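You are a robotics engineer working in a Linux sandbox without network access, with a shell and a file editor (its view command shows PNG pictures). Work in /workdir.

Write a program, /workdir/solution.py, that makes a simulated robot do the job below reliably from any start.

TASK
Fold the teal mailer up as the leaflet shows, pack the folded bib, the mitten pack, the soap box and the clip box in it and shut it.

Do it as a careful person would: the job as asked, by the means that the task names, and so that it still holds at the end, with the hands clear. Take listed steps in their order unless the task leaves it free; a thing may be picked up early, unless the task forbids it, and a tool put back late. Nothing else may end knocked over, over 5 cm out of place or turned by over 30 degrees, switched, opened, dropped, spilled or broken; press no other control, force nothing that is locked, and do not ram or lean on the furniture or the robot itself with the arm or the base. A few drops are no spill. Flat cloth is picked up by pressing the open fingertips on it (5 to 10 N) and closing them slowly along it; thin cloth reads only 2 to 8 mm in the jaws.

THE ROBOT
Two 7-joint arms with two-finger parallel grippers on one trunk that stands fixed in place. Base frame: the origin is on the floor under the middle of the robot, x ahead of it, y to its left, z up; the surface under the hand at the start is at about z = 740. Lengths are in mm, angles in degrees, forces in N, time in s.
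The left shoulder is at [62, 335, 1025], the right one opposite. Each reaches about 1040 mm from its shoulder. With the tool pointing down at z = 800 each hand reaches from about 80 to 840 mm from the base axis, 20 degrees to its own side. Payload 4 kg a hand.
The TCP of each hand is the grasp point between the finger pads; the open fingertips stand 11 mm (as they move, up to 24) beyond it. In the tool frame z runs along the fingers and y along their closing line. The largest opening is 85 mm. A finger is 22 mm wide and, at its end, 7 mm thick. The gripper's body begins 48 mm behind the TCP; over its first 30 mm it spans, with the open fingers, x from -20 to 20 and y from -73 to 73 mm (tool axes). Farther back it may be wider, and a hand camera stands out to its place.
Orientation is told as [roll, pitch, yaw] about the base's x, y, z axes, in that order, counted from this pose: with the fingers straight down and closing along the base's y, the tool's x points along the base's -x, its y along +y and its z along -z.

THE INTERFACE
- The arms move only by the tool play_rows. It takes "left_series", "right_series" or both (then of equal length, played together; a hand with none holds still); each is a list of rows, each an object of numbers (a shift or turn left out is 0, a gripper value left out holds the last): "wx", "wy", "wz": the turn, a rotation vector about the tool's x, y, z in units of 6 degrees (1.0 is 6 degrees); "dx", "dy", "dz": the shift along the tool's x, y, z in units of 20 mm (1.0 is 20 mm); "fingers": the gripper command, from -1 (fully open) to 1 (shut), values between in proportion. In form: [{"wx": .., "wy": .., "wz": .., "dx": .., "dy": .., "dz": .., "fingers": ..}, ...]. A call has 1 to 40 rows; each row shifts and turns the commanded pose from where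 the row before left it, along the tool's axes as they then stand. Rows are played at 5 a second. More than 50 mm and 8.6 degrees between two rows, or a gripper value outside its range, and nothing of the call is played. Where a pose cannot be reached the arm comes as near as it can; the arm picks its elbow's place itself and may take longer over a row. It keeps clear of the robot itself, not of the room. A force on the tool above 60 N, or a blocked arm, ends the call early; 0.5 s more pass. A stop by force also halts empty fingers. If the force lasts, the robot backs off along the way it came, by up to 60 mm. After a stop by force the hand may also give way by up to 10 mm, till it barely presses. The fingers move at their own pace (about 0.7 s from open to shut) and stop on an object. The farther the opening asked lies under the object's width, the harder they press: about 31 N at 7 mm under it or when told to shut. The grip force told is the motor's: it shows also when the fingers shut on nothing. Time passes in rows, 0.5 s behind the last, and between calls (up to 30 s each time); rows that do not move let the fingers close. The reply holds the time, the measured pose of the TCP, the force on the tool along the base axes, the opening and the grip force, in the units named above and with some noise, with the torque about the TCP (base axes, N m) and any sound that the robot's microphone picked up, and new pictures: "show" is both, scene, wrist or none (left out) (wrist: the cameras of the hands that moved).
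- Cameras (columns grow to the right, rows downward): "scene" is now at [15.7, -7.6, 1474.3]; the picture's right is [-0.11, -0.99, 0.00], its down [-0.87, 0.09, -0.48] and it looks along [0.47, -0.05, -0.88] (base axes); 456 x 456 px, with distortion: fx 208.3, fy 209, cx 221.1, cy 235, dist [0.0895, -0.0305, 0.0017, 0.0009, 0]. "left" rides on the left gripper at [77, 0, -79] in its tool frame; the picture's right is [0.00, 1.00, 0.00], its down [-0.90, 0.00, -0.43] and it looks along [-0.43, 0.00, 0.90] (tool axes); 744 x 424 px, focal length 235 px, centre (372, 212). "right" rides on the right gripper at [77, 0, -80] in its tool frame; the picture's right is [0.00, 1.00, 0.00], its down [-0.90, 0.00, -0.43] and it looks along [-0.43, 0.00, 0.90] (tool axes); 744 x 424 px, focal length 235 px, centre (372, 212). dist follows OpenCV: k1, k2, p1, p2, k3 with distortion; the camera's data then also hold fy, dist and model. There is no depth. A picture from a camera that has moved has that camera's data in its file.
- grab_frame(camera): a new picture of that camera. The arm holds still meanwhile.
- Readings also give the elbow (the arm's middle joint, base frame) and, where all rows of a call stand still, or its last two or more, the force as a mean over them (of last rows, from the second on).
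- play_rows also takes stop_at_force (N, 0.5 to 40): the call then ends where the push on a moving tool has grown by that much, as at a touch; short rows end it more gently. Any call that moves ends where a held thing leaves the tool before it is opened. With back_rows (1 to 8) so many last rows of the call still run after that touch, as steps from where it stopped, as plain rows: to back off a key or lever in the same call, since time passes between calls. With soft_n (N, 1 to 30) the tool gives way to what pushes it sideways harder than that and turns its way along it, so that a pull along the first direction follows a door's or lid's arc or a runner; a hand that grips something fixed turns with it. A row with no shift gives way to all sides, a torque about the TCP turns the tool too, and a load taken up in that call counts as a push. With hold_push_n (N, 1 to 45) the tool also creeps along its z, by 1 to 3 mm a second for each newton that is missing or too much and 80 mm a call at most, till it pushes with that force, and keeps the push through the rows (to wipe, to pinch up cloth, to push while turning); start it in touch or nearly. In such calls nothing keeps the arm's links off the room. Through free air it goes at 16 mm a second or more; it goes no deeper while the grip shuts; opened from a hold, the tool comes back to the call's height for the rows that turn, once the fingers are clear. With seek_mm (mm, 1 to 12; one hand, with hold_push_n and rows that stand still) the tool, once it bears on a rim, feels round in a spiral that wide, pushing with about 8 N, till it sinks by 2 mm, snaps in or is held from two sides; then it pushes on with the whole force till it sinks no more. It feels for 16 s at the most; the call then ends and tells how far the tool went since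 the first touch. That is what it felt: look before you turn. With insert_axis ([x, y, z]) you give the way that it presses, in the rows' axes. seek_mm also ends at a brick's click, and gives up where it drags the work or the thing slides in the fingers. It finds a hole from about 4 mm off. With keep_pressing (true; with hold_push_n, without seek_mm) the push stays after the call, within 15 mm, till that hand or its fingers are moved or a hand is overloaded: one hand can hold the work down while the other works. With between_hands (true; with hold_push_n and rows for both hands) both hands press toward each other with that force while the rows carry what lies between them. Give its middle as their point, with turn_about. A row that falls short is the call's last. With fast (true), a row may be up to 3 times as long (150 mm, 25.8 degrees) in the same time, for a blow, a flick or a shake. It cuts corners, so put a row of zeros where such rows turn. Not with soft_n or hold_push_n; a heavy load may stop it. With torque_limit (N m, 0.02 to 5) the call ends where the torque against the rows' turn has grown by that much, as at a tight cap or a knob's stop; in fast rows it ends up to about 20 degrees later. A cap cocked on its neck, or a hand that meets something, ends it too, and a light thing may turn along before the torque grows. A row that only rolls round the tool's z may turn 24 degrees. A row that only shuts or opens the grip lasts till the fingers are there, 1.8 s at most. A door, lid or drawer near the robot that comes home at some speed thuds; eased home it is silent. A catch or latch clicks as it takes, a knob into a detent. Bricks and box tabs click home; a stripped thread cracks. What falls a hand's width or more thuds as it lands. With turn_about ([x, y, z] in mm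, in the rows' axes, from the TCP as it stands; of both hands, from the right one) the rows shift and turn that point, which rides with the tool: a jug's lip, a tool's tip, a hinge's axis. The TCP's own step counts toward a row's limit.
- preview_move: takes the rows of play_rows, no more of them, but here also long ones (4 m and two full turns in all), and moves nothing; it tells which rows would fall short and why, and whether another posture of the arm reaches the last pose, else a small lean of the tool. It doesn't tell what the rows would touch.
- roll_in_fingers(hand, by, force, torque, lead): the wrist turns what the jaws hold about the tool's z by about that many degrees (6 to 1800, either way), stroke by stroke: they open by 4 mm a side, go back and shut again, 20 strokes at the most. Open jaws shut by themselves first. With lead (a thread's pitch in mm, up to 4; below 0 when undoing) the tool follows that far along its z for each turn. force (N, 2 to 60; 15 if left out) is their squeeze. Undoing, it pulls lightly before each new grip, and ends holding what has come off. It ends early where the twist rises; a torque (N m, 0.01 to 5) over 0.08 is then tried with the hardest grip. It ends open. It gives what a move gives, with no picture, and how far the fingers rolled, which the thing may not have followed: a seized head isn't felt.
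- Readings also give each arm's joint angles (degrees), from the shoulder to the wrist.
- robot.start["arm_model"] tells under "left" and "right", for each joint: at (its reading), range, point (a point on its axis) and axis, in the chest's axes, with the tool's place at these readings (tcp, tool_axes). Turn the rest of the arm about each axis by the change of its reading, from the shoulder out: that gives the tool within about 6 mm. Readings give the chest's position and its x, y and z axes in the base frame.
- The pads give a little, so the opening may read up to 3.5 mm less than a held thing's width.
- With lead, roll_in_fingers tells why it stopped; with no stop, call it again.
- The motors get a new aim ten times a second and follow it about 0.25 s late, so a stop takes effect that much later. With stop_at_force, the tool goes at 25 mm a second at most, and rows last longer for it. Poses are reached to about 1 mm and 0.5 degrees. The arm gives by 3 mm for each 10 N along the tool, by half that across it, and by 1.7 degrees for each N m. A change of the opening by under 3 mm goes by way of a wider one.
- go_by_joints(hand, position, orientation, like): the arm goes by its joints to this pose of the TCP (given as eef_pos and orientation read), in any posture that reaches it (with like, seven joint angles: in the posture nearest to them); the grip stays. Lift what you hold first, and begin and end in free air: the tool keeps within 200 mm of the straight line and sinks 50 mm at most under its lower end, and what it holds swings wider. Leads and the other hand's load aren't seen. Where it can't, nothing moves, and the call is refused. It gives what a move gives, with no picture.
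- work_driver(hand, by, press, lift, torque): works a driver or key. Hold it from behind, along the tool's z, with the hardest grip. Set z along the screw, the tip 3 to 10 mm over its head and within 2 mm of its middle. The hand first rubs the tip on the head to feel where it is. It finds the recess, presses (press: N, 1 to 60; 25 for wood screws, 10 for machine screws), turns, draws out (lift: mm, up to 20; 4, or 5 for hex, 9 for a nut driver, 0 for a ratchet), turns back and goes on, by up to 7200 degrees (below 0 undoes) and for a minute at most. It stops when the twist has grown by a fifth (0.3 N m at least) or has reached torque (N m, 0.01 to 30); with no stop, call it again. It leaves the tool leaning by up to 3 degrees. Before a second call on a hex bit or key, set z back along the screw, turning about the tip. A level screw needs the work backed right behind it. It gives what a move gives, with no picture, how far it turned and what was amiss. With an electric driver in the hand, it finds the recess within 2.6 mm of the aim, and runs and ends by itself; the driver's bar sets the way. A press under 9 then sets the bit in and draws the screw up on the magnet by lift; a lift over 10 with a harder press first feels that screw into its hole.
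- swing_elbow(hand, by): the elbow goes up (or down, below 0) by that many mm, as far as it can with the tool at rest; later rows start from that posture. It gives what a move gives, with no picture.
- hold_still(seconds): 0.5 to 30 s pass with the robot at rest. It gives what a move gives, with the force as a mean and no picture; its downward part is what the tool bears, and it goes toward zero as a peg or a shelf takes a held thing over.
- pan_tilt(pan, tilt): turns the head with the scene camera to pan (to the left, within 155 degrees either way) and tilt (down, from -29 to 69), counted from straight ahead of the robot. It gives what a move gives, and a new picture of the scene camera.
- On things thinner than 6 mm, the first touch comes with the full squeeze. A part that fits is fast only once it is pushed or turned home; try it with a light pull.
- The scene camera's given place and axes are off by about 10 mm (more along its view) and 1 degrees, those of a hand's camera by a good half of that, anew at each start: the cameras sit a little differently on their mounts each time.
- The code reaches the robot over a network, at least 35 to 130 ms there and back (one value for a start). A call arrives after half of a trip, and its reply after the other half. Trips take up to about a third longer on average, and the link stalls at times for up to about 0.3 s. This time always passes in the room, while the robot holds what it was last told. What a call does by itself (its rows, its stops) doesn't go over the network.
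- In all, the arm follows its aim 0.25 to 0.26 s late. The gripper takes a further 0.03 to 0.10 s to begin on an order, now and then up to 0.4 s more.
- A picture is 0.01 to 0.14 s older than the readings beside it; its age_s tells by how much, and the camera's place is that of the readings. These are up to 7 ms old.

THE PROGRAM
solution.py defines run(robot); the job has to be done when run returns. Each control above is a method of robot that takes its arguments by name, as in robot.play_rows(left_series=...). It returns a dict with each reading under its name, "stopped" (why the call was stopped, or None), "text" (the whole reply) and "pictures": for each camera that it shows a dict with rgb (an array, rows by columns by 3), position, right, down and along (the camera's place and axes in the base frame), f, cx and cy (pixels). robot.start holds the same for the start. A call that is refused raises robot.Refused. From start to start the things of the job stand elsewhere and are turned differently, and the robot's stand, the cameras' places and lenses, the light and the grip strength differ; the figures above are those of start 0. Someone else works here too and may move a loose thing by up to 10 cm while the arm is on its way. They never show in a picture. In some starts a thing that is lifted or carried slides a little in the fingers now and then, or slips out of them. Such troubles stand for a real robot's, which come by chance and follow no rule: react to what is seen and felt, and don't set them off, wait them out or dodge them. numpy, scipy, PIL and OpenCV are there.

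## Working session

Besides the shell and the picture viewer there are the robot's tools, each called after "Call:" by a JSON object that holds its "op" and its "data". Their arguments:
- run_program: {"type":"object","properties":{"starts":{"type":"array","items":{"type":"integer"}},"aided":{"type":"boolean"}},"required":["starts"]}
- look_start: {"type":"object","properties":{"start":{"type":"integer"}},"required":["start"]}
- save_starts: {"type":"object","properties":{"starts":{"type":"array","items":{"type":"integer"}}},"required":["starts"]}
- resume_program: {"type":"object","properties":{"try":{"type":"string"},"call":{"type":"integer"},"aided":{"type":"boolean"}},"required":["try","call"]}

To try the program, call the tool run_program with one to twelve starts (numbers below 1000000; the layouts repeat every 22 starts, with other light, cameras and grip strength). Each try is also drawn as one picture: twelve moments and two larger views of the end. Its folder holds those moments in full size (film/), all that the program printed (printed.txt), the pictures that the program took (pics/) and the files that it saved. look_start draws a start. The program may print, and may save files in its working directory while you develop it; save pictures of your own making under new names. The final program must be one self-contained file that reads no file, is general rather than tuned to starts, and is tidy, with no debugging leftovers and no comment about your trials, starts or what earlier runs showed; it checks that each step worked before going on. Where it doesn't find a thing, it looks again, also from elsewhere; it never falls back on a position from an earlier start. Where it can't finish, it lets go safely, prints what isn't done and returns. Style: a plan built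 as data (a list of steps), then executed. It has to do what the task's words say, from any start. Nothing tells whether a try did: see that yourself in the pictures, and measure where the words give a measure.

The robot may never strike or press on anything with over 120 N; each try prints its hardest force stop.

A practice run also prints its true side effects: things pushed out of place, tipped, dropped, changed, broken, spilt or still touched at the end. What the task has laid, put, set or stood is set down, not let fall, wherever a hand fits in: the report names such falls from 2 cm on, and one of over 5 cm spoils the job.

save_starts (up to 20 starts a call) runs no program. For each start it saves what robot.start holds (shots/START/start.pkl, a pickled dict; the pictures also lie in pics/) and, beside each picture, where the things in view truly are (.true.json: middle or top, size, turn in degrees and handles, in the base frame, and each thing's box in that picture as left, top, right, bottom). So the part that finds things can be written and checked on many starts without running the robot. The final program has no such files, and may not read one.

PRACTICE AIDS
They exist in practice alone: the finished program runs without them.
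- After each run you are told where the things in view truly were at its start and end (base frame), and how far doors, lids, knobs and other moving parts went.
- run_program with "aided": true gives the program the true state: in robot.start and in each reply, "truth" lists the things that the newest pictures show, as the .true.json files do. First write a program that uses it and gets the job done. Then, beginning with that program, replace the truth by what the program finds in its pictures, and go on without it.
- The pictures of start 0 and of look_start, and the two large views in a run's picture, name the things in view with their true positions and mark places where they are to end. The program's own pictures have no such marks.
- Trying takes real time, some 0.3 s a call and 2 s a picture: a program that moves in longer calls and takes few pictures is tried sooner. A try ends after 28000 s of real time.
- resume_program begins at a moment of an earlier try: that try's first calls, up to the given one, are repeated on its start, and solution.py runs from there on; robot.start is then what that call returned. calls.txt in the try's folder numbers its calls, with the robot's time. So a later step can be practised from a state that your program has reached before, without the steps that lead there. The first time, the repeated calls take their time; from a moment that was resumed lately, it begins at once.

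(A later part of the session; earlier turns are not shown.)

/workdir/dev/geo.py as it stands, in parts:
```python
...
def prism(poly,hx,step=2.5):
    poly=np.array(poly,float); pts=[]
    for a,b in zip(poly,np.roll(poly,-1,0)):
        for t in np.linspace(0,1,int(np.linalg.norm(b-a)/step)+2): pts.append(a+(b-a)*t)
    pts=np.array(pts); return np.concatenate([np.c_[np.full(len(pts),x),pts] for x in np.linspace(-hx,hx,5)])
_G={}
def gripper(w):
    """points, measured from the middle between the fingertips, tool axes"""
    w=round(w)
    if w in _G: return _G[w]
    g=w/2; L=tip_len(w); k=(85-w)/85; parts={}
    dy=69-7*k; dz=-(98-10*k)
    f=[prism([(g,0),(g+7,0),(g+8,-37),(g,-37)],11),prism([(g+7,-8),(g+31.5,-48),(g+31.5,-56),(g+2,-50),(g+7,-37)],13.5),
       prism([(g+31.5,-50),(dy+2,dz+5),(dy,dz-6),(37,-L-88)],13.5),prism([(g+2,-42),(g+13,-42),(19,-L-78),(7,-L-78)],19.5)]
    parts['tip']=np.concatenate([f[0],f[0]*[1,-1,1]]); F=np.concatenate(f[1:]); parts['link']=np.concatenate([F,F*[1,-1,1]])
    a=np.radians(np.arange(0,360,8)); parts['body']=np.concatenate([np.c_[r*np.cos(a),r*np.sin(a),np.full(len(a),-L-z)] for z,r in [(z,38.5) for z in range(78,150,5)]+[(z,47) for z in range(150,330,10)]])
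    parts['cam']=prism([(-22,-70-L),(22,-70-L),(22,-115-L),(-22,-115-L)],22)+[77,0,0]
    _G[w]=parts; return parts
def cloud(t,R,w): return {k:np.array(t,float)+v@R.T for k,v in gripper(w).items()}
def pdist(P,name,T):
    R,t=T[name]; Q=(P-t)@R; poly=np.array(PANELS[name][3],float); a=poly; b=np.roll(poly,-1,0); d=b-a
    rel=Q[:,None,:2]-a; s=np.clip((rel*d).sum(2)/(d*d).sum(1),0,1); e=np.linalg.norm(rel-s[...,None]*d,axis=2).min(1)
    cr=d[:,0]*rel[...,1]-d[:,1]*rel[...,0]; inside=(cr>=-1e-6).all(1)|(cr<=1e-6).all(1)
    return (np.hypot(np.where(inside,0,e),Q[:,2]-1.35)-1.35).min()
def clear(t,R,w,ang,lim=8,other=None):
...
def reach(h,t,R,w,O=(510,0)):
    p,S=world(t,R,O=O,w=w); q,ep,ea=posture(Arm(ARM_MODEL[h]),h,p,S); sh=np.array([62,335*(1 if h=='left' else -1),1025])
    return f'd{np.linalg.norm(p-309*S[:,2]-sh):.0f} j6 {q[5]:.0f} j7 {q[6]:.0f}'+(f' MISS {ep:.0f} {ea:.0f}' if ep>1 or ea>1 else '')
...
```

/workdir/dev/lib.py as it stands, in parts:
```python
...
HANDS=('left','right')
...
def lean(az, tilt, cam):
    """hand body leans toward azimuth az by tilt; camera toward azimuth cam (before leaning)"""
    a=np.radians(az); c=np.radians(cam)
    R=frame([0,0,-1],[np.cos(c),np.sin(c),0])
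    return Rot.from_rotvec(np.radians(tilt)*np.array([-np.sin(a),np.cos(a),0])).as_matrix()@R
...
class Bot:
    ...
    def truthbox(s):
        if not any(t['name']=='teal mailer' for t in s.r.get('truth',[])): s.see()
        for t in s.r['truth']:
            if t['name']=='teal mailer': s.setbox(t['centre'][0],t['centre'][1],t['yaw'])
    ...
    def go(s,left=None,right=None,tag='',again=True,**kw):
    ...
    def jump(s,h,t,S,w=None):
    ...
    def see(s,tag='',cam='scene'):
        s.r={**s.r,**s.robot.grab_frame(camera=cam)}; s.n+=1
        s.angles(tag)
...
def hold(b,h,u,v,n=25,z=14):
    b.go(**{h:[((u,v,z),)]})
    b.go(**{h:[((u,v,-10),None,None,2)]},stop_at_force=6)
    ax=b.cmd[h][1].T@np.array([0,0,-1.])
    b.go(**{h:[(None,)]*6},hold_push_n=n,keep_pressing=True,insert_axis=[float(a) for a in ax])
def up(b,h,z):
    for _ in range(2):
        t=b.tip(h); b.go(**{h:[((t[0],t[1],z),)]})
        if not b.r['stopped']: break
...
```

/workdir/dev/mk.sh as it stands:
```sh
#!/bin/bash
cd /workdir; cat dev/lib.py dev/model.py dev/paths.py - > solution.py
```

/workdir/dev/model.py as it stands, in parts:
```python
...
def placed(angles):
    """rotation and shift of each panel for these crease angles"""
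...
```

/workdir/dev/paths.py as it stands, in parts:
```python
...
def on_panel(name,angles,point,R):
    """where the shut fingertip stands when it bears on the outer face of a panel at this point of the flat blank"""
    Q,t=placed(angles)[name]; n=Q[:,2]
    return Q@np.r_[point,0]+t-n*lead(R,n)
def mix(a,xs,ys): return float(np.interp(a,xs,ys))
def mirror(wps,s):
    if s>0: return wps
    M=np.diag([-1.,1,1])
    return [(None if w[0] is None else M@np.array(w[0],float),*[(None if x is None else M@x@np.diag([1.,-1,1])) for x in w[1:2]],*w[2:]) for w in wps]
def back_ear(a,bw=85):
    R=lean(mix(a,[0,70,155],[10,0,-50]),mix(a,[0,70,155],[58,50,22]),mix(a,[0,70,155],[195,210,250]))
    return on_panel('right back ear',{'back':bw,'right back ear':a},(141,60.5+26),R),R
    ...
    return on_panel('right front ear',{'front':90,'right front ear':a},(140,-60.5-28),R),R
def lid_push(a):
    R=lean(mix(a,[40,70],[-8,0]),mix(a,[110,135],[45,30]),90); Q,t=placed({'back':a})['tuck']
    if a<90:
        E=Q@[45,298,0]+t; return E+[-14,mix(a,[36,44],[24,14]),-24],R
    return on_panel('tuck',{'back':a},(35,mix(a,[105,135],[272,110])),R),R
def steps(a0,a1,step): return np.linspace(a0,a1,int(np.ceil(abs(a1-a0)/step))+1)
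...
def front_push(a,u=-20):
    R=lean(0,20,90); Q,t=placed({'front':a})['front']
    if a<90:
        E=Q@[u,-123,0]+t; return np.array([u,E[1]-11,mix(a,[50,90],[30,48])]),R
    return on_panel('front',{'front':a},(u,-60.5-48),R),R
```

```bash
cd /workdir
cat dev/ikt.py | head -30
python3 - <<'EOF'
s=open('/workdir/dev/geo.py').read()
if "parts['block']" not in s:
    s=s.replace("    _G[w]=parts","    parts['block']=prism([(-20,-72-L),(20,-72-L),(20,-150-L),(-20,-150-L)],10)+[-46,0,0]\n    _G[w]=parts")
open('/workdir/dev/geo.py','w').write(s)
EOF
cat > dev/t2.py <<'EOF'
exec(open('/workdir/dev/geo.py').read()); exec(open('/workdir/dev/paths.py').read())
def be(a,bw=90):
    R=lean(mix(a,[-20,60,100,168],[8,0,-20,-65]),mix(a,[-20,60,100,168],[55,52,38,22]),CAM(a))
    return on_panel('right back ear',{'back':bw,'right back ear':a},(141,60.5+20),R),R
for name,CAM in (('old',lambda a:mix(a,[0,70,155],[195,210,250])),('180',lambda a:mix(a,[0,60,168],[180,200,270])),('270',lambda a:270)):
  print(name)
  for a in (-25,0,30,60,80,100,120,145,168):
    t,R=be(a); ang={'back':92,'lid':2,'front':88,'right back ear':a,'right front ear':0}
    tm,Rm=mirror([(t,R)],-1)[0]
    print(a,np.round(t),clear(t,R,0,ang,lim=16,other=((-55,-60.5,42),lean(0,0,180),3)),'|',reach('right',t,R,0),'|',reach('left',tm,Rm,0))
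EOF
python3 dev/t2.py
```

```text
exec(open('/workdir/dev/lib.py').read())
def world(t,S,O=(505,0),yaw=-90,w=0):
    B=Rot.from_euler('z',yaw,degrees=True).as_matrix(); R=B@S
    return np.array([O[0],O[1],740.])+B@np.array(t,float)-R[:,2]*tip_len(w),R
def sols(h,p,R,n=30):
    arm=Arm(ARM_MODEL[h]); rng=np.random.default_rng(0); out=[]
    for i in range(n):
        q=rng.uniform(arm.rng[:,0],arm.rng[:,1])*0.8
        q,ep,ea=arm.ik(p,R,q,it=100)
        if ep<1 and ea<1: out.append((q,arm.fk(q)[2][3]))
    return out
old
-25 [134.  85.  21.] tip/table 12, tip/right back ear -1, link/table 14, link/right back ear -1, cam/right wing 14 | d580 j6 55 j7 124 | d580 j6 55 j7 124
0 [141.  71.  21.] tip/table 12, tip/right back ear 1, tip/right outer 10, link/table 14, link/right back ear -1, link/right outer 13, cam/right wing 16 | d557 j6 51 j7 126 | d557 j6 51 j7 126
30 [142.  51.  21.] tip/table 11, tip/right back ear 1, tip/right outer 9, link/table 14, link/right back ear 3, link/right outer 11, link/right top 14, cam/right wing 14 | d522 j6 43 j7 133 | d522 j6 43 j7 133
60 [130.  31.  21.] tip/table 11, tip/right back ear 0, tip/right outer 8, link/table 14, link/right back ear 4, link/right outer 12 | d486 j6 34 j7 138 | d486 j6 34 j7 138
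80 [118.  23.  21.] tip/table 12, tip/right back ear 0, tip/right outer 10, link/right back ear 4, link/right outer 14, link/right wing -1 | d431 j6 16 j7 136 | d431 j6 16 j7 136
100 [105.  19.  21.] tip/table 15, tip/base 15, tip/right back ear -0, tip/right outer 12, link/right back ear 3, link/right wing 0 | d398 j6 4 j7 128 | d398 j6 4 j7 128
120 [88. 21. 21.] tip/base 14, tip/right back ear -0, tip/right outer 15, link/lid 13, link/right back ear 4, link/right wing 13, block/right wing 9 | d381 j6 -5 j7 117 | d381 j6 -5 j7 117
145 [74. 28. 21.] tip/base 14, tip/right back ear -1, link/right back ear 1, block/right wing 3 | d395 j6 12 j7 29 | d395 j6 12 j7 29
168 [64. 39. 21.] tip/base 14, tip/back 7, tip/right back ear -1, link/back 8, link/lid 11, link/right back ear -0, body/lid 12, body/right wing 13, block/lid -1, block/tuck 5, block/right wing -1, HAND 32 | d435 j6 27 j7 62 | d435 j6 27 j7 62
180
-25 [133.  88.  21.] tip/table 12, tip/right back ear -1, link/table 14, link/right back ear -1 | d582 j6 57 j7 112 | d582 j6 57 j7 112
0 [141.  69.  21.] tip/table 12, tip/right back ear 0, tip/right outer 10, link/table 15, link/right back ear -1, link/right outer 13, cam/right wing 15 | d555 j6 -56 j7 -56 | d555 j6 -56 j7 -56
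30 [141.  50.  21.] tip/table 12, tip/right back ear 1, tip/right outer 9, link/table 15, link/right back ear 3, link/right outer 12, link/right top 15, cam/right wing 10 | d521 j6 43 j7 125 | d521 j6 43 j7 125
60 [130.  31.  21.] tip/table 11, tip/right back ear 0, tip/right outer 9, link/table 14, link/right back ear 4, link/right outer 12 | d486 j6 34 j7 133 | d486 j6 34 j7 133
80 [118.  23.  21.] tip/table 12, tip/right back ear 0, tip/right outer 10, link/right back ear 4, link/right outer 14, link/right wing -1 | d431 j6 16 j7 135 | d431 j6 16 j7 135
100 [105.  19.  21.] tip/table 15, tip/base 15, tip/right back ear -0, tip/right outer 12, link/right back ear 3, link/right wing 1 | d399 j6 4 j7 129 | d399 j6 4 j7 129
120 [87. 22. 21.] tip/base 15, tip/right back ear -0, tip/right outer 16, link/right back ear 4, block/right wing 5 | d382 j6 -5 j7 119 | d382 j6 -5 j7 119
145 [75. 27. 21.] tip/table 16, tip/base 13, tip/right back ear -1, link/right back ear 1, block/lid 10, block/right wing 4 | d394 j6 12 j7 40 | d394 j6 12 j7 40
168 [64. 40. 21.] tip/base 14, tip/back 8, tip/right back ear -1, link/back 8, link/lid 13, link/right back ear -1, link/right wing 15, body/lid 11, body/right wing 12, cam/front 14, block/lid -1, block/tuck 7, block/right wing -1 | d436 j6 31 j7 81 | d436 j6 31 j7 81
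270
-25 [131.  90.  21.] tip/table 14, tip/right back ear -1, link/table 16, link/right back ear -1 | d584 j6 59 j7 -153 | d584 j6 59 j7 -153
0 [141.  73.  21.] tip/table 15, tip/right back ear 1, tip/right outer 14, link/right back ear -1 | d559 j6 54 j7 -149 | d559 j6 54 j7 -149
30 [142.  51.  21.] tip/table 15, tip/right back ear 1, tip/right outer 13, link/right back ear 2 | d522 j6 47 j7 -145 | d522 j6 47 j7 -145
60 [130.  31.  21.] tip/table 16, tip/right back ear 0, tip/right outer 13, link/right back ear 5, link/right wing 13 | d486 j6 38 j7 -142 | d486 j6 38 j7 -142
80 [116.  22.  21.] tip/table 15, tip/right back ear 0, tip/right outer 12, link/right back ear 5 | d431 j6 -27 j7 59 | d431 j6 -27 j7 59
100 [102.  19.  21.] tip/table 15, tip/base 13, tip/right back ear -0, tip/right outer 12, link/right back ear 4, block/right wing 1 | d399 j6 -18 j7 74 | d399 j6 -18 j7 74
120 [90. 20. 21.] tip/table 15, tip/base 12, tip/right back ear -0, tip/right outer 14, link/right back ear 3, block/right wing 8 | d379 j6 -6 j7 135 | d379 j6 -6 j7 135
145 [75. 27. 21.] tip/table 15, tip/base 13, tip/right back ear -1, link/right back ear 1, cam/right front ear 14, block/lid 8, block/right wing 7 | d393 j6 14 j7 57 | d393 j6 14 j7 57
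168 [64. 40. 21.] tip/base 14, tip/back 8, tip/right back ear -1, link/back 8, link/lid 13, link/right back ear -1, link/right wing 15, body/lid 11, body/right wing 12, cam/front 14, block/lid -1, block/tuck 7, block/right wing -1 | d436 j6 31 j7 81 | d436 j6 31 j7 81
```

```bash
cd /workdir && cat > dev/t2.py <<'EOF'
exec(open('/workdir/dev/geo.py').read()); exec(open('/workdir/dev/paths.py').read())
import itertools
G={k:v[::3] for k,v in gripper(0).items()}
def score(a,az,tilt,cam,d=42,r=22):
    R=lean(az,tilt,cam); t=on_panel('right back ear',{'back':90,'right back ear':a},(100.7+d,60.5+r),R)
    T=placed({'back':93,'lid':1,'front':88,'right back ear':a}); T0=placed({'back':90,'right back ear':a})
    P=np.concatenate([t+G[k]@R.T for k in G if k!='tip']); 
    near=P[P[:,1]>15]
    c=min([pdist(near,n,T) for n in ('lid','right wing','back')]) if len(near) else 40
    near=P[P[:,2]<90]
    c2=min([pdist(near,n,T) for n in ('front','right front ear')]+[near[:,2].min()+3]) if len(near) else 40
    L=t+G['link']@R.T; L=L[np.linalg.norm(L-t,axis=1)>22]
    return min(c,c2),pdist(L,'right back ear',T0)
for a in (-15,30,60,80,100,120,145,168):
    out=[]
    for az,tilt,cam in itertools.product((20,0,-20,-40,-60,-90),(20,30,40,52),(180,225,270,315,0)):
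        c,e=score(a,az,tilt,cam)
        if c>13 and e>3: out.append(f'{az}/{tilt}/{cam}:{c:.0f},{e:.0f}')
    print(a,' '.join(out))
EOF
time python3 dev/t2.py
```

```text
-15 20/52/270:22,3
30 20/52/225:19,8 20/52/270:19,7 20/52/315:22,8 0/40/225:22,4 0/52/225:20,6 0/52/315:17,6 -20/52/225:22,4
60 20/52/225:19,11 20/52/315:22,8 0/52/225:15,9 0/52/270:13,7 0/52/315:17,7 -20/52/180:19,4 -20/52/225:22,6 -20/52/270:22,5 -40/52/270:18,3
80 20/52/315:18,8 0/40/270:16,6 0/52/270:17,9 0/52/315:14,8 -20/40/180:16,6 -20/40/270:17,6 -20/40/0:16,5 -20/52/180:15,9 -20/52/225:17,8 -20/52/270:22,9 -40/40/270:23,3 -40/52/225:20,5 -40/52/270:14,7
100 0/52/270:20,8 -20/52/270:16,9 -40/40/270:15,5
120 0/52/270:13,6 -40/30/315:15,4
145 
168 
real	0m16.300s
user	0m12.291s
sys	0m0.145s
```

```bash
cd /workdir && python3 - <<'EOF'
s=open('/workdir/dev/t2.py').read()
s=s[:s.index('for a in (-15')]+'''for a in (-15,40,80,100,120,145,168):
    out=[]
    for az,tilt,cam in itertools.product((15,0,-20,-40,-60,-90),(20,30,40,52),(180,225,270,315,0)):
        c,e=score(a,az,tilt,cam,44,38)
        if c>11 and e>3: out.append(f'{az}/{tilt}/{cam}:{c:.0f},{e:.0f}')
    print(a,' '.join(out))
'''
open('/workdir/dev/t2.py','w').write(s)
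EOF
python3 dev/t2.py
```

```text
-15 15/30/180:17,4 15/30/270:22,4 15/30/0:17,3 15/40/180:26,5 15/40/270:27,5 15/40/315:12,4 15/40/0:25,5 15/52/180:34,5 15/52/225:24,5 15/52/270:34,6 15/52/315:30,4 15/52/0:21,5 0/40/270:16,3 0/52/180:19,6 0/52/225:23,5 0/52/270:23,5 0/52/315:20,6 0/52/0:22,4 -20/40/225:15,4 -20/52/225:27,5 -20/52/315:18,3 -20/52/0:21,6 -40/52/180:14,8 -40/52/0:20,6 -60/52/180:14,6
40 15/40/225:13,11 15/40/315:17,9 15/40/0:11,8 15/52/180:15,13 15/52/225:22,12 15/52/270:15,13 15/52/315:24,12 15/52/0:21,11 0/40/315:19,9 0/40/0:14,7 0/52/180:18,11 0/52/225:22,11 0/52/270:18,11 0/52/315:29,10 0/52/0:22,9 -20/40/180:12,7 -20/40/270:13,6 -20/40/315:16,6 -20/40/0:18,5 -20/52/180:28,7 -20/52/225:22,9 -20/52/270:25,7 -20/52/315:22,8 -20/52/0:21,5 -40/30/180:12,5 -40/30/270:14,4 -40/40/180:20,5 -40/40/270:21,4 -40/40/315:22,3 -40/52/180:24,4 -40/52/225:27,7 -40/52/270:28,4 -40/52/315:21,5 -60/40/180:13,5 -60/40/225:13,4 -60/40/270:22,4 -60/40/315:23,4 -60/40/0:13,3 -60/52/225:13,5 -60/52/270:12,4 -90/30/315:13,4
80 15/52/315:14,9 0/40/270:16,10 0/52/270:18,13 0/52/315:14,10 0/52/0:17,13 -20/40/270:17,11 -20/40/315:13,8 -20/52/180:24,13 -20/52/225:17,14 -20/52/270:33,12 -20/52/315:22,11 -20/52/0:21,11 -40/30/315:12,5 -40/40/180:15,9 -40/40/225:20,10 -40/40/270:24,9 -40/40/315:25,7 -40/40/0:15,7 -40/52/225:21,11 -40/52/270:25,10 -40/52/315:14,9 -60/30/225:19,6 -60/30/270:22,5 -60/30/315:25,3 -60/40/225:16,7 -60/40/270:28,7 -60/40/315:14,5 -60/52/270:20,8 -90/30/225:22,4 -90/30/315:14,3
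100 0/52/270:17,8 -20/52/180:12,12 -20/52/270:20,9 -20/52/315:22,12 -20/52/0:12,10 -40/30/225:13,10 -40/30/270:13,3 -40/30/315:17,7 -40/40/225:15,12 -40/40/270:25,6 -40/40/315:23,9 -40/52/270:16,10 -60/20/315:13,4 -60/30/180:13,7 -60/30/225:19,8 -60/30/270:25,3 -60/30/315:20,6 -60/30/0:13,5 -60/40/270:24,6 -60/52/270:16,9 -90/20/225:13,5 -90/30/225:15,5 -90/40/270:23,4
120 -20/52/315:11,11 -40/30/270:11,4 -40/30/315:13,9 -40/40/270:22,7 -40/40/315:21,11 -60/30/180:13,8 -60/30/225:15,10 -60/30/270:24,5 -60/30/315:20,8 -60/30/0:13,6 -60/40/270:20,8 -60/52/270:15,10 -90/20/315:12,4 -90/30/225:15,7 -90/30/270:32,4 -90/30/315:12,5 -90/40/270:24,6
145 -40/40/270:13,8 -60/30/270:16,7 -60/40/270:13,9 -90/30/180:11,9 -90/30/225:17,3 -90/30/270:24,7 -90/30/315:16,5 -90/30/0:11,7 -90/40/270:18,9 -90/52/270:15,11
168 
```

```bash
cd /workdir && python3 - <<'EOF'
s=open('/workdir/dev/paths.py').read()
a=s.index('def back_ear'); b=s.index('def lid_push')
s=s[:a]+'''def back_ear(a,bw=90):
    K=[-15,40,80,120,150]
    R=lean(mix(a,K,[12,-10,-35,-60,-75]),mix(a,K,[52,52,44,33,31]),mix(a,K,[195,205,215,225,230]))
    return on_panel('right back ear',{'back':bw,'right back ear':a},(143,60.5+mix(a,[60,120],[28,38])),R),R
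def front_ear(a,fw=88):
    R=lean(0,0,mix(a,[0,160],[180,180]))
    return on_panel('right front ear',{'front':fw,'right front ear':a},(143,-60.5-38),R),R
'''+s[b:]
open('/workdir/dev/paths.py','w').write(s)
EOF
cat > dev/t2.py <<'EOF'
exec(open('/workdir/dev/geo.py').read()); exec(open('/workdir/dev/paths.py').read())
for a in (-22,0,30,60,80,100,120,145,168):
    t,R=back_ear(a); ang={'back':91,'lid':2,'front':88,'right back ear':a,'right front ear':0}
    print(a,np.round(t),clear(t,R,0,ang,lim=16,other=((-203,0,2),lean(0,0,180),85)),'|',reach('right',t,R,0),'|',reach('right',t,R,0,(590,0)))
for a in (-20,0,30,60,80,100,120,145,168):
    t,R=front_ear(a); ang={'back':91,'lid':2,'front':88,'right back ear':90,'right front ear':a}
    print(a,np.round(t),clear(t,R,0,ang,lim=16,other=((-203,0,2),lean(0,0,180),85)),'|',reach('right',t,R,0),'|',reach('right',t,R,0,(590,0)))
EOF
python3 dev/t2.py
```

```text
-22 [137.  85.  29.] tip/right back ear -1, link/right back ear -1, cam/right wing 13 | d592 j6 60 j7 120 | d672 j6 75 j7 115
0 [143.  71.  29.] tip/right back ear 1, link/right back ear -1, cam/right wing 14 | d554 j6 50 j7 127 | d633 j6 63 j7 122
30 [144.  51.  29.] tip/right back ear 0, link/right back ear 1 | d479 j6 30 j7 138 | d558 j6 41 j7 134
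60 [132.  30.  29.] tip/right back ear 0, link/right back ear 2 | d385 j6 -7 j7 36 | d465 j6 12 j7 136
80 [120.  21.  33.] tip/right back ear 0, link/right back ear 2 | d337 j6 -18 j7 122 | d417 j6 -22 j7 49
100 [106.  17.  36.] tip/right back ear -0, link/right front ear 10, link/right back ear 2 | d324 j6 -24 j7 105 | d402 j6 -12 j7 108
120 [89. 19. 39.] tip/right back ear -0, link/right front ear 11, link/right back ear 3 | d348 j6 25 j7 -16 | d421 j6 16 j7 7
145 [71. 29. 39.] tip/right back ear -1, link/right back ear 3 | d379 j6 22 j7 -4 | d447 j6 17 j7 24
168 [62. 40. 39.] tip/back 7, tip/lid 15, tip/right back ear -1, link/back 9, link/lid 11, link/right back ear 2, block/lid 13, block/right wing 12 | d397 j6 22 j7 5 | d465 j6 22 j7 33
-20 [136. -87.  38.] tip/right front ear -1, link/right front ear -1 | d421 j6 41 j7 27 | d491 j6 49 j7 36
0 [143. -70.  39.] tip/right front ear -1, link/right front ear -1 | d433 j6 43 j7 30 | d504 j6 51 j7 38
30 [144. -52.  40.] tip/right front ear -1, link/right front ear -1 | d449 j6 45 j7 32 | d521 j6 53 j7 40
60 [134. -32.  40.] tip/right front ear -0, link/right front ear -0 | d470 j6 47 j7 33 | d542 j6 56 j7 41
80 [121. -23.  41.] tip/right front ear -0, link/right front ear -0, link/right wing 13 | d484 j6 49 j7 33 | d556 j6 58 j7 41
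100 [107. -18.  41.] tip/right front ear 0, tip/right back ear 14, link/lid 9, link/right front ear -0, link/right back ear 13, link/right wing 9 | d495 j6 50 j7 32 | d566 j6 59 j7 41
120 [ 92. -18.  41.] tip/right front ear -0, tip/right back ear 14, link/lid 9, link/right front ear -1, link/right back ear 13, link/right wing 9 | d502 j6 51 j7 31 | d572 j6 60 j7 40
145 [ 74. -27.  41.] tip/right front ear -0, link/front 15, link/right front ear -1 | d504 j6 51 j7 29 | d572 j6 60 j7 38
168 [ 62. -43.  40.] tip/front 11, tip/right front ear 0, link/front 1, link/right front ear -1 | d497 j6 50 j7 27 | d564 j6 58 j7 36
```

```bash
cd /workdir && sed -i 's/R=lean(0,0,mix(a,\[0,160\],\[180,180\]))/R=lean(0,0,mix(a,[60,160],[200,250]))/' dev/paths.py && python3 dev/t2.py | tail -9 | cut -c1-150 && dev/mk.sh <<'EOF'
def dwell(b,h,s):
    while s>0: b.robot.hold_still(seconds=min(30,s)); s-=30
    b.go(**{h:[(None,)]})
def ears(b,h):
    M=lambda w:mirror(w,1 if h=='right' else -1); go=lambda w,**k:b.go(**{h:M(w)},**k)
    t,R=back_ear(-25); t=t+[0,10,0]; b.joints=True
    b.jump(h,*M([(t+[70,0,90],R)])[0],0)
    go([(t+[40,0,5],R),(t,R)]); b.see('at ear'); a0=-15
    for a in (45,90,130,168):
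        go([back_ear(x) for x in steps(a0,a,8)]); b.see(f'ear {a}'); a0=a
    dwell(b,h,15); b.see('held')
    go([back_ear(x) for x in steps(a0,85,8)]); t=back_ear(85)[0]
    go([(t+[20,-20,90],)],show='wrist'); b.see('free')
    t,R=front_ear(-28)
    b.jump(h,*M([(t+[0,0,90],R)])[0],0); b.joints=False
    go([(t,R)]+[front_ear(x) for x in steps(-25,168,8)]); b.see('ear')
    dwell(b,h,15); b.see('held')
    go([front_ear(x) for x in steps(168,75,8)]+[(front_ear(75)[0]+[10,0,90],)],show='wrist'); b.see('free')
def run(robot):
    b=Bot(robot); b.truthbox(); b.w['right']=0
    b.go(left=[(None,)]*6,hold_push_n=22,keep_pressing=True)
    b.log=False
    b.go(right=[(lid_push(36)[0]+[120,0,20],),lid_push(36)])
    b.go(right=[lid_push(x) for x in steps(36,143,3)])
    t=lid_push(143)[0]; b.log=True
    b.go(right=[(t+[0,-3,-17],None,None,3)]); b.see('pressed')
    dwell(b,'right',60); b.see('60 s')
    b.log=False; b.go(right=[lid_push(x) for x in steps(143,80,3)]); b.see('free')
    b.go(right=[(lid_push(80)[0]+[200,0,30],),((250,-160,230),),((-40,-130,120),front_push(50)[1]),front_push(50,-40)])
    b.go(right=[front_push(x,-40) for x in steps(50,143,5)])
    t=front_push(143,-40)[0]; b.log=True
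    b.go(right=[(t+[0,0,-14],None,None,3)]); b.see('pressed')
    dwell(b,'right',45); b.see('45 s')
    b.log=False; b.go(right=[front_push(x,-40) for x in steps(143,75,5)])
    up(b,'right',150); b.go(right=[((200,-90,160),)]); b.see('free'); b.truthbox(); b.log=True
    ears(b,'right')
    b.jump('right',(203,0,100),lean(0,0,0),85); hold(b,'right',203,0,15)
    up(b,'left',100); b.see(); b.truthbox()
    ears(b,'left')
EOF
```

```text
-20 [136. -89.  38.] tip/right front ear -1, link/right front ear -1 | d419 j6 43 j7 43 | d490 j6 51 j7 52
0 [143. -74.  39.] tip/right front ear -1, link/right front ear -1 | d430 j6 45 j7 45 | d501 j6 53 j7 54
30 [142. -49.  40.] tip/right front ear -1, link/right front ear -1 | d451 j6 47 j7 48 | d523 j6 56 j7 57
60 [134. -32.  40.] tip/right front ear -1, link/right front ear -1 | d470 j6 49 j7 49 | d542 j6 58 j7 58
80 [122. -23.  41.] tip/right front ear -0, link/right front ear -1, link/right wing 15 | d484 j6 43 j7 80 | d556 j6 52 j7 86
100 [108. -18.  41.] tip/right front ear -0, tip/right back ear 13, link/lid 15, link/right front ear -1, link/right back ear 12 | d495 j6 45 j7 87 | 
120 [ 92. -18.  41.] tip/right front ear -0, tip/right back ear 11, link/right front ear -1, link/right back ear 9, block/right wing 15 | d502 j6 46 j
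145 [ 74. -27.  41.] tip/right front ear -0, link/front 14, link/right front ear -1 | d504 j6 47 j7 102 | d572 j6 56 j7 109
168 [ 62. -40.  40.] tip/front 8, tip/right front ear 0, link/front 3, link/right front ear -1 | d499 j6 46 j7 106 | d566 j6 55 j7 113
```

Call:
{"op": "resume_program", "data": {"try": "028_start20", "call": 45, "aided": true}}

```text
start 20: the program ran to its end; ended at 412 s after 81 calls; force stops 0; side effects: gift mailer right inner is still touched; picture: runs/033_start20/film.png
truly, at the start (base frame, mm): teal mailer middle [562.0, -1.0, 741.0], turned -89.0 degrees; folded bib middle [711.0, 230.0, 748.0], turned -142.0 degrees; teal mailer inside top [566.0, -1.0, 743.0], turned -89.0 degrees; mitten pack middle [543.0, 352.0, 748.0], turned -77.0 degrees; soap box middle [512.0, -411.0, 749.0], turned 149.0 degrees; clip box middle [699.0, -221.0, 748.0], turned 49.0 degrees; teal mailer right inner wall middle [567.0, -205.0, 741.0], turned to 0.0 degrees (shut 90.0, open 0.0); teal mailer right wall top middle [566.0, -171.0, 741.0], turned to 0.0 degrees (shut 90.0, open 0.0); teal mailer right front ear middle [474.0, -130.0, 741.0], turned to -0.0 degrees (shut 90.0, open 0.0); teal mailer right outer wall middle [565.0, -136.0, 741.0], turned to -0.0 degrees (shut 90.0, open 0.0); teal mailer left front ear middle [468.0, 124.0, 741.0], turned to -0.0 degrees (shut 90.0, open 0.0); teal mailer left wall top middle [557.0, 169.0, 741.0], turned to 0.0 degrees (shut 90.0, open 0.0); teal mailer left outer wall middle [558.0, 134.0, 741.0], turned to -0.0 degrees (shut 90.0, open 0.0); teal mailer left inner wall middle [556.0, 203.0, 741.0], turned to 0.0 degrees (shut 90.0, open 0.0); teal mailer right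 back ear middle [656.0, -125.0, 741.0], turned to 0.0 degrees (shut 90.0, open 0.0); teal mailer front wall middle [470.0, -3.0, 741.0], turned to 0.0 degrees (shut 90.0, open 0.0)
truly, at the end (base frame, mm): teal mailer middle [564.0, -13.0, 742.0], turned -76.0 degrees; folded bib middle [711.0, 230.0, 748.0], turned -142.0 degrees; teal mailer inside top [568.0, -12.0, 743.0], turned -76.0 degrees; mitten pack middle [543.0, 352.0, 748.0], turned -77.0 degrees; soap box middle [512.0, -411.0, 749.0], turned 149.0 degrees; clip box middle [701.0, -222.0, 748.0], turned 52.0 degrees; teal mailer right front ear middle [531.0, -152.0, 771.0], turned to -8.2 degrees (shut 90.0, open 0.0); teal mailer right wall top middle [606.0, -177.0, 741.0], turned to -0.3 degrees (shut 90.0, open 0.0); teal mailer right inner wall middle [614.0, -211.0, 741.0], turned to 0.5 degrees (shut 90.0, open 0.0); teal mailer right outer wall middle [597.0, -144.0, 742.0], turned to -0.1 degrees (shut 90.0, open 0.0); teal mailer left lid wing middle [590.0, 102.0, 866.0], turned to 55.7 degrees (shut 90.0, open 0.0); teal mailer left front ear middle [468.0, 93.0, 771.0], turned to -8.5 degrees (shut 90.0, open 0.0); teal mailer left wall top middle [522.0, 152.0, 742.0], turned to 0.2 degrees (shut 90.0, open 0.0); teal mailer left inner wall middle [513.0, 185.0, 742.0], turned to 0.6 degrees (shut 90.0, open 0.0); teal mailer left outer wall middle [530.0, 118.0, 742.0], turned to 0.0 degrees (shut 90.0, open 0.0); teal mailer right back ear middle [659.0, -120.0, 771.0], turned to -3.4 degrees (shut 90.0, open 0.0)
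truly, parts that move: teal mailer right inner wall turns from 90 (shut) to 0 (open) degrees: 0 at the start, 0 to 2.3 on the way, 0.5 at the end; teal mailer right wall top turns from 90 (shut) to 0 (open) degrees: 0 at the start, -0.4 to 3.8 on the way, -0.3 at the end; teal mailer right front ear turns from 90 (shut) to 0 (open) degrees: -0 at the start, -20.2 to -0 on the way, -8.2 at the end; teal mailer right outer wall turns from 90 (shut) to 0 (open) degrees: -0 at the start, -7.9 to 6.3 on the way, -0.1 at the end; teal mailer left front ear turns from 90 (shut) to 0 (open) degrees: -0 at the start, -20.2 to -0 on the way, -8.5 at the end; teal mailer left wall top turns from 90 (shut) to 0 (open) degrees: 0 at the start, -0.5 to 0.2 on the way, 0.2 at the end; teal mailer left outer wall turns from 90 (shut) to 0 (open) degrees: -0 at the start, -4 to 9.3 on the way, 0 at the end; teal mailer left inner wall turns from 90 (shut) to 0 (open) degrees: 0 at the start, 0 to 0.6 on the way, 0.6 at the end
 
47  r tip[202.6   3.2   0.7] e[-0.1  1.7 -1.6] 0.3 F[ 0.9 -0.8 16.9] w86.5 oF[-3.5  3.9 21.1]  
48  l tip[-209.6    3.8   83.2] e[ -1.3  -0.5 -16.7] 0.2 F[-0.1  0.1  0.1] w85.1 oF[-0.  -0.2 14.4]  
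    49  552,36,742 y-74 t0 LBE=-25 LFE=-9 LLW=2 RFE=-8
51 jump left [-205.6   96.9  119.7] [-41.  57. -37.  84. -24.  59. 119.] 0.0 [-41.  58. -37.  84. -23.  59. 119.] 
52  l tip[-135.8   97.5   30.3] e[-0.7  0.9  0.9] 0.3 F[-1.9  1.2  1.4] w0.0 oF[ 1.8 -1.3 15. ] j[-34  68 -37  84 -23  47 121] 
    53 at ear 546,33,742 y-73 t0 BW=95 LBE=-60 LLW=1 RFE=-8
54  l tip[-139.9   39.3   28.6] e[ 0.  -0.6 -0.8] 0.2 F[-0.6  0.4  0.2] w0.0 oF[ 1.7 -1.6 14.8] j[-49  71 -56 119 -20  -2 145] 
    55 ear 45 501,25,742 y-62 t0 BW=95 LBE=-83 LLW=1 RFE=-8
56  l tip[-116.3   18.4   34.1] e[-3.   0.2 -0.3] 0.4 F[-6.4  1.5  1.4] w0.0 oF[ 1.5 -2.1 15.1] j[-26  59 -54 134 -29 -42 147] 
    57 ear 90 522,27,756 y-67 t7 BW=123 LBE=-66 LFE=-9 LLW=49 LOW=-4 RFE=-9 ROW=6 RT=1
58  l tip[-85.2  23.6  39.8] e[-5.1  0.9  0.4] 0.3 F[-8.3  1.6  1.9] w0.0 oF[-0.5 -1.1 14.4] j[  8  43 -31 122 -65 -32 165] 
    59 ear 130 538,3,759 y-69 t8 LBE=-90 LFE=-9 LLW=104 LOW=-2 RFE=-9 ROW=6 RT=2
60  l tip[-61.4  40.4  43.7] e[0.  0.4 4.3] 1.0 F[-5.8 -0.7  2.6] w0.0 oF[ 0.3 -0.8 13.9] j[ 54  42  31 115 -83   3 172] 
    61 ear 168 554,-14,760 y-72 t9 LBE=-106 LFE=-9 LLW=119 LOW=-1 RFE=-9 RIW=1 ROW=6 RT=2
62  l tip[-61.1  40.7  43.9] e[0.3 0.6 4.5] 1.0 F[-6.5 -1.   2.5] w0.0 oF[ 0.3 -0.9 14.5] j[ 54  42  31 115 -83   3 172] 
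    63 held 554,-14,760 y-72 t9 LBE=-106 LFE=-9 LLW=119 LOW=-1 RFE=-9 RIW=1 ROW=6 RT=2
64  l tip[-116.4   19.3   33.8] e[ 0.4 -0.1  0.3] 0.2 F[ 0.9 -0.4 -0.5] w0.0 oF[ 1.7  0.4 15.9] j[-20  52 -39 134  -8 -35 121] 
65  l tip[-137.2   -0.7  123.7] e[-0.4 -0.   0.2] 0.3 F[ 0.4  0.4 -0.3] w0.0 oF[ 1.1 -1.3 14.8] j[-29  34 -48 136 -10 -19 117] 
    66 free 549,-13,742 y-71 t0 LBE=-60 LFE=-9 LLW=70 RFE=-8
67 jump left [-131.8  -93.9  128.3] [ 17.  26. -14. 106.   8.  50.  58.] 0.0 [ 16.  26. -16. 106.   9.  50.  58.] 
68  l tip[-62.3 -40.1  40.3] e[-0.1 -0.1  0.2] 0.3 F[-1.3 -1.1 -1. ] w0.0 oF[ 0. -1. 15.]  
    69 ear 564,-14,756 y-76 t6 FW=86 LFE=-9 LLW=117 RFE=-8 RIW=1 ROW=3 RT=2
70  l tip[-62.1 -40.3  40.1] e[ 0.1 -0.3 -0. ] 0.4 F[ 1.1 -0.3  0.9] w0.0 oF[ 0.7 -1.  14.7]  
    71 held 564,-13,742 y-76 t0 FW=86 LFE=-8 LLW=72 RFE=-8
72  l tip[-134.9  -25.6  131.6] e[ 0.6 -1.   1. ] 0.3 F[ 0.2  0.  -1. ] w0.0 oF[-0.9 -0.4 14.5]  
    73 free 564,-13,742 y-76 t0 LFE=-8 LLW=56 RBE=-3 RFE=-8
```

```bash
cd /workdir && head -48 runs/033_start20/printed.txt
```

```text
1  l tip[-206.6    0.4    2.3] e[ 0.   0.  -0.2] 0.1 F[-2.3 -5.4 22.5] w85.5 oF[-0.2 -0.2 -0.7]  
4  r tip[34.6 29.4 34.2] e[-0.1  4.6 11.3] 1.1 F[ 1.7  3.6 17.7] w0.1 oF[-1.6 -2.8 20.2]  
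    5 pressed 507,-5,741 y-90 t0 BW=143 LBE=-11 L=1 RBE=-11
6  r tip[34.5 25.3 26.7] e[-0.4  0.7  3.9] 0.6 F[0.1 2.7 7.6] w0.1 oF[-0.9 -3.2 21.2]  
    7 60 s 507,-5,741 y-90 t0 BW=152 LBE=-46 L=1 RBE=-46
    9 free 507,-5,742 y-90 t0 BW=92 LBE=-24 L=1 TF=1
12  r tip[-40.7 -27.5  35.6] e[-0.4  0.4 11.4] 1.0 F[ 2.5 -4.7 15.6] w0.1 oF[-0.2 -1.9 20.7]  
    13 pressed 512,-5,741 y-89 t0 BW=87 FW=142 LBE=-24 LFE=-8 L=1 RFE=-8
14  r tip[-40.9 -26.4  32.4] e[-0.7  1.5  8.2] 0.9 F[ 0.3 -1.6  8.9] w0.1 oF[-0.8 -2.2 20.5]  
    15 45 s 512,-5,741 y-89 t0 BW=87 FW=145 LBE=-24 LFE=-20 L=1 RFE=-20
    19 free 512,-5,742 y-89 t0 LBE=-24 LFE=-8 RFE=-8
20 jump right [205.4  96.5 118.7] [-27.  65. -35.  63. -18.  77. 118.] 0.0 [-27.  65. -36.  62. -17.  77. 118.] 
21  r tip[140.8 102.1  31.4] e[5.6 5.1 2.1] 0.8 F[6.1 5.6 4.4] w0.1 oF[-2.3 -2.7 20.6] j[-22  72 -34  66 -18  65 120] 
    22 at ear 510,-4,741 y-89 t0 LBE=-24 LFE=-8 RBE=-37
23  r tip[140.7  42.9  29.6] e[0.6 2.8 0.3] 0.6 F[2.5 2.7 2. ] w0.1 oF[-3.5 -2.9 21.3] j[-40  68 -50 106 -17  20 148] 
    24 ear 45 509,-3,745 y-90 t2 LBE=-24 LFE=-8 LOW=2 RBE=17 RIW=2 ROW=-8 RT=4
25  r tip[114.5  21.8  36.7] e[1.1 3.3 2.2] 0.7 F[3.8 1.7 3.5] w0.1 oF[-2.9 -2.9 20.1] j[-26  56 -49 127 -17 -22 150] 
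    26 ear 90 494,-1,744 y-94 t1 LBE=-24 LFE=-8 LOW=1 RBE=10 RIW=2 ROW=-6 RT=3
27  r tip[87.9 24.6 42.2] e[8.  2.  2.7] 0.7 F[14.1 -2.8  5.5] w0.1 oF[-6.3 -0.3 17.9] j[ 11  39 -20 124 -37 -18 153] 
    28 ear 130 493,5,747 y-94 t3 BW=130 LBE=-24 LFE=-8 LOW=3 RBE=4 RLW=4 ROW=-3 RT=1
29  r tip[69.3 44.4 52.8] e[ 8.7  4.2 13.1] 3.1 F[24.3 -4.2 13.2] w0.1 oF[-9.9 -0.5 19.7] j[ 29  37  -2 119 -38 -10 152] 
    30 ear 168 507,20,754 y-91 t7 LBE=-24 LFE=-13 LOW=7 RBE=4 RLW=4 ROW=-3 RT=1
31  r tip[68.9 44.9 52.6] e[ 8.2  4.6 12.9] 3.1 F[23.  -3.6 13.3] w0.1 oF[-11.   -0.5  21.5] j[ 29  37  -2 118 -38 -10 152] 
    32 held 508,20,754 y-91 t7 LBE=-24 LFE=-13 LOW=7 RBE=3 RLW=4 ROW=-3 RT=1
33  r tip[115.4  19.8  33.4] e[-1.6  0.2 -0.1] 0.4 F[ 0.5  1.5 -0.6] w0.1 oF[-5.9 -0.6 20.9] j[-26  55 -45 127  -3 -19 135] 
34  r tip[136.3  -0.3 123.6] e[-0.6  0.1  0.1] 0.4 F[ 0.3 -0.2 -0.5] w0.1 oF[-5.7 -0.3 20.8] j[-36  41 -54 128  -3  -5 129] 
    35 free 495,18,742 y-95 t0 LBE=-24 LFE=-9 LLW=2 RBE=1 RIW=1 RLW=1 RT=1
36 jump right [131.2 -93.8 127.7] [ 14.  26. -19. 107.  11.  50.  73.] 0.0 [ 13.  26. -20. 107.  12.  49.  72.] 
37  r tip[ 86.9 -32.9  47.5] e[26.2  6.7  7.4] 4.9 F[45.3 -3.9 23.3] w0.1 oF[-25.2   4.2  21. ]  
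    38 ear 567,50,758 y-74 t9 LBE=-36 LFE=-19 LOW=9 RFE=-8 RLW=-5 ROW=-1 TF=2
39  r tip[ 85.3 -35.   47.1] e[-1.5 -2.1 -0.4] 0.9 F[43.3 -5.1 22. ] w0.1 oF[-26.2   4.8  20.6]  
    40 held 566,51,758 y-75 t9 LBE=-36 LFE=-19 LOW=9 RFE=-8 RLW=-5 ROW=-1
41  r tip[104.6 -28.  125.6] e[-32.1  -2.7  -5. ] 5.0 F[ 0.2  0.5 -0.1] w0.1 oF[-4.7  5.2 22.1]  
    42 free 568,37,742 y-77 t0 FW=86 LBE=-26 LFE=-9 L=2 RFE=-8 RLW=-4
44 jump right [202.7  -0.   99.9] [  -3.   38.  -27.   97.   21.   50. -122.] 0.0 [  -0.   37.  -24.   97.   19.   50. -120.] 
45  r tip[203.2  -0.3  13.6] e[ 0.2 -0.2 -0.5] 0.1 F[-0.7  0.  -0.3] w85.2 oF[-3.3  4.5 21.3]  
46  r tip[202.7   1.5   2. ] e[0. 0. 0.] 0.0 F[-0.5 -0.9  2.5] w85.8 oF[-4.4  4.  21.9]  
47  r tip[202.6   3.2   0.7] e[-0.1  1.7 -1.6] 0.3 F[ 0.9 -0.8 16.9] w86.5 oF[-3.5  3.9 21.1]  
48  l tip[-209.6    3.8   83.2] e[ -1.3  -0.5 -16.7] 0.2 F[-0.1  0.1  0.1] w85.1 oF[-0.  -0.2 14.4]  
    49  552,36,742 y-74 t0 LBE=-25 LFE=-9 LLW=2 RFE=-8
51 jump left [-205.6   96.9  119.7] [-41.  57. -37.  84. -24.  59. 119.] 0.0 [-41.  58. -37.  84. -23.  59. 119.] 
52  l tip[-135.8   97.5   30.3] e[-0.7  0.9  0.9] 0.3 F[-1.9  1.2  1.4] w0.0 oF[ 1.8 -1.3 15. ] j[-34  68 -37  84 -23  47 121] 
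    53 at ear 546,33,742 y-73 t0 BW=95 LBE=-60 LLW=1 RFE=-8
54  l tip[-139.9   39.3   28.6] e[ 0.  -0.6 -0.8] 0.2 F[-0.6  0.4  0.2] w0.0 oF[ 1.7 -1.6 14.8] j[-49  71 -56 119 -20  -2 145] 
    55 ear 45 501,25,742 y-62 t0 BW=95 LBE=-83 LLW=1 RFE=-8
56  l tip[-116.3   18.4   34.1] e[-3.   0.2 -0.3] 0.4 F[-6.4  1.5  1.4] w0.0 oF[ 1.5 -2.1 15.1] j[-26  59 -54 134 -29 -42 147] 
    57 ear 90 522,27,756 y-67 t7 BW=123 LBE=-66 LFE=-9 LLW=49 LOW=-4 RFE=-9 ROW=6 RT=1
58  l tip[-85.2  23.6  39.8] e[-5.1  0.9  0.4] 0.3 F[-8.3  1.6  1.9] w0.0 oF[-0.5 -1.1 14.4] j[  8  43 -31 122 -65 -32 165] 
```

View /workdir/runs/033_start20/film.png

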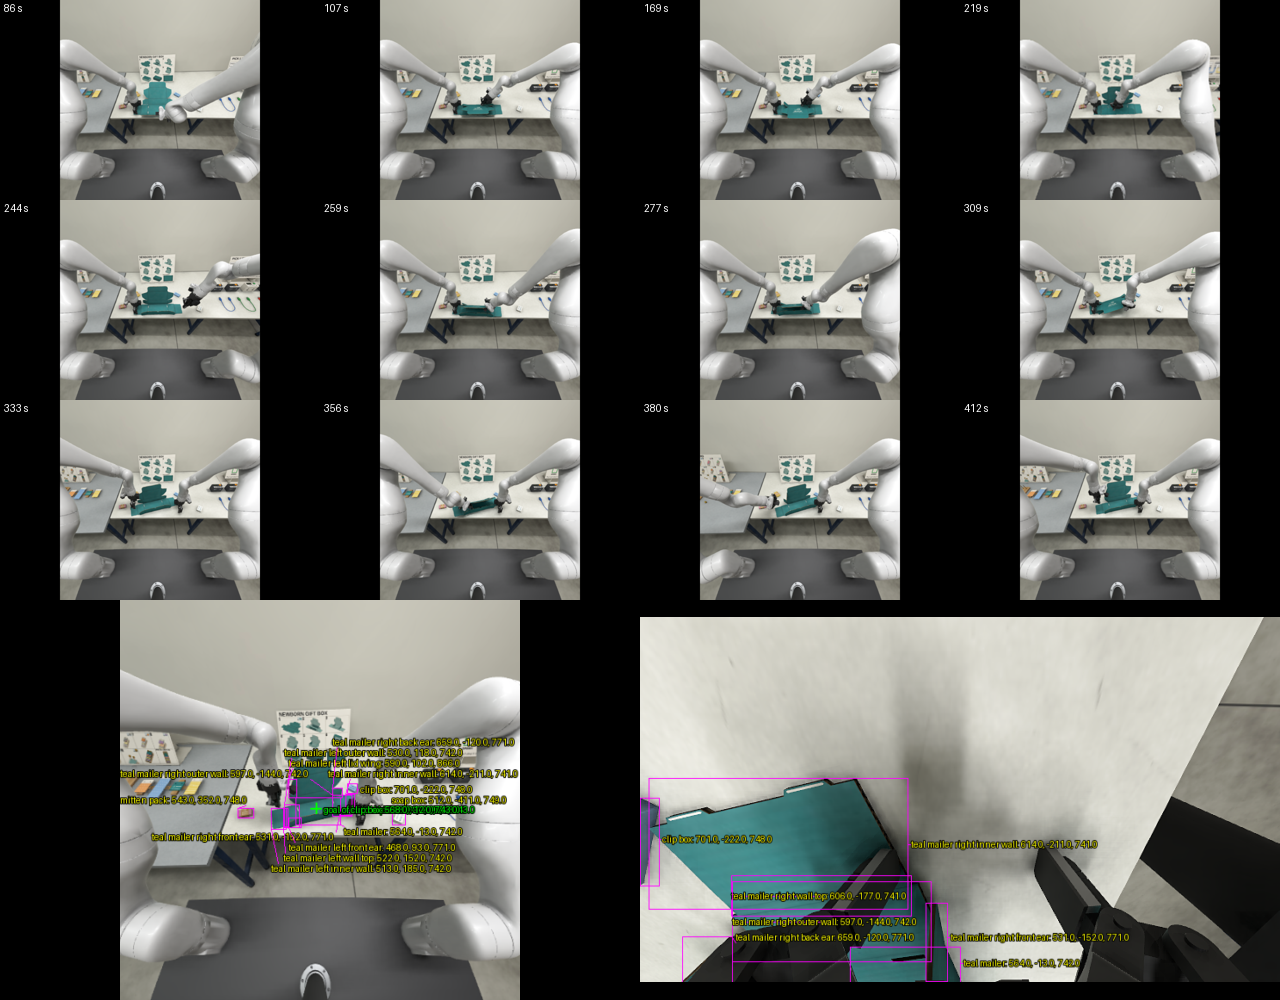

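```bash
cd /workdir && sed -n 45,60p runs/033_start20/calls.txt
sed -i "s/R=lean(0,20,90); Q,t=placed({'front':a})\['front'\]/R=lean(0,15,180); Q,t=placed({'front':a})['front']/; s/E\[1\]-11,mix(a,\[50,90\],\[30,48\])/E[1]-9,mix(a,[50,90],[42,52])/" dev/paths.py
cat > dev/seq.py <<'EOF'
def dwell(b,h,s):
    while s>0: b.robot.hold_still(seconds=min(30,s)); s-=30; b.n+=1
    b.go(**{h:[(None,)]})
def sg(h): return 1 if h=='right' else -1
def oth(h): return HANDS[h=='left']
def ears(b,h):
    M=lambda w:mirror(w,sg(h)); go=lambda w,**k:b.go(**{h:M(w)},**k)
    t,R=back_ear(-40); t=t+[0,18,0]; b.joints=True
    b.jump(h,*M([(t+[70,0,90],R)])[0],0)
    go([(t+[40,0,5],R),(t,R)]); b.see('at ear'); a0=-40
    for a in (45,90,130,163):
        go([back_ear(x) for x in steps(a0,a,8)]); b.see(f'ear {a}'); a0=a
    dwell(b,h,15); b.see('held'); b.log=False
    go([back_ear(x) for x in steps(a0,85,8)]); t=back_ear(85)[0]
    go([(t+[20,-20,90],)]); b.see('free')
    t,R=front_ear(-32)
    b.jump(h,*M([(t+[0,0,90],R)])[0],0); b.joints=False; b.log=True
    go([(t,R)]+[front_ear(x) for x in steps(-32,163,8)]); b.see('ear')
    dwell(b,h,15); b.see('held')
    go([front_ear(x) for x in steps(163,75,8)]+[(front_ear(75)[0]+[10,0,90],)],show='wrist'); b.see('free')
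def grip_front(b,h,u=75):
    s=sg(h); R=lean(0,0,0 if s>0 else 180)
    b.jump(h,(s*u,-61,120),R,36)
    b.go(**{h:[((s*u,-60.5,38),)]}); b.go(**{h:[(None,None,0),(None,),(None,),(None,)]}); b.see('gripped')
EOF
sed -i 's#dev/paths.py -#dev/paths.py dev/seq.py -#' dev/mk.sh
dev/mk.sh <<'EOF'
def run(robot):
    b=Bot(robot); b.truthbox(); b.w['right']=0
    b.log=False
    b.go(right=[(lid_push(80)[0]+[200,0,30],),((250,-160,230),),((-40,-130,120),front_push(50)[1]),front_push(50,-40)])
    b.go(right=[front_push(x,-40) for x in steps(50,143,5)])
    t=front_push(143,-40)[0]; b.log=True
    b.go(right=[(t+[0,0,-14],None,None,3)]); b.see('pressed')
    dwell(b,'right',45); b.see('45 s')
    b.log=False; b.go(right=[front_push(x,-40) for x in steps(143,75,5)])
    up(b,'right',150); b.go(right=[((200,-90,160),)]); b.see('free'); b.truthbox(); b.log=True
    ears(b,'right'); b.truthbox()
    grip_front(b,'right')
    up(b,'left',100); b.see(); b.truthbox()
    ears(b,'left')
EOF
```

```text
45 91.6 s go_by_joints
46 93.4 s play_rows
47 96.7 s play_rows
48 105.1 s play_rows
49 106.9 s play_rows
50 107.0 s grab_frame
51 137.6 s hold_still
52 168.2 s hold_still
53 168.9 s play_rows
54 169.0 s grab_frame
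55 174.9 s play_rows
56 174.9 s grab_frame
57 182.0 s play_rows
58 186.6 s play_rows
59 188.2 s play_rows
60 188.3 s grab_frame
```

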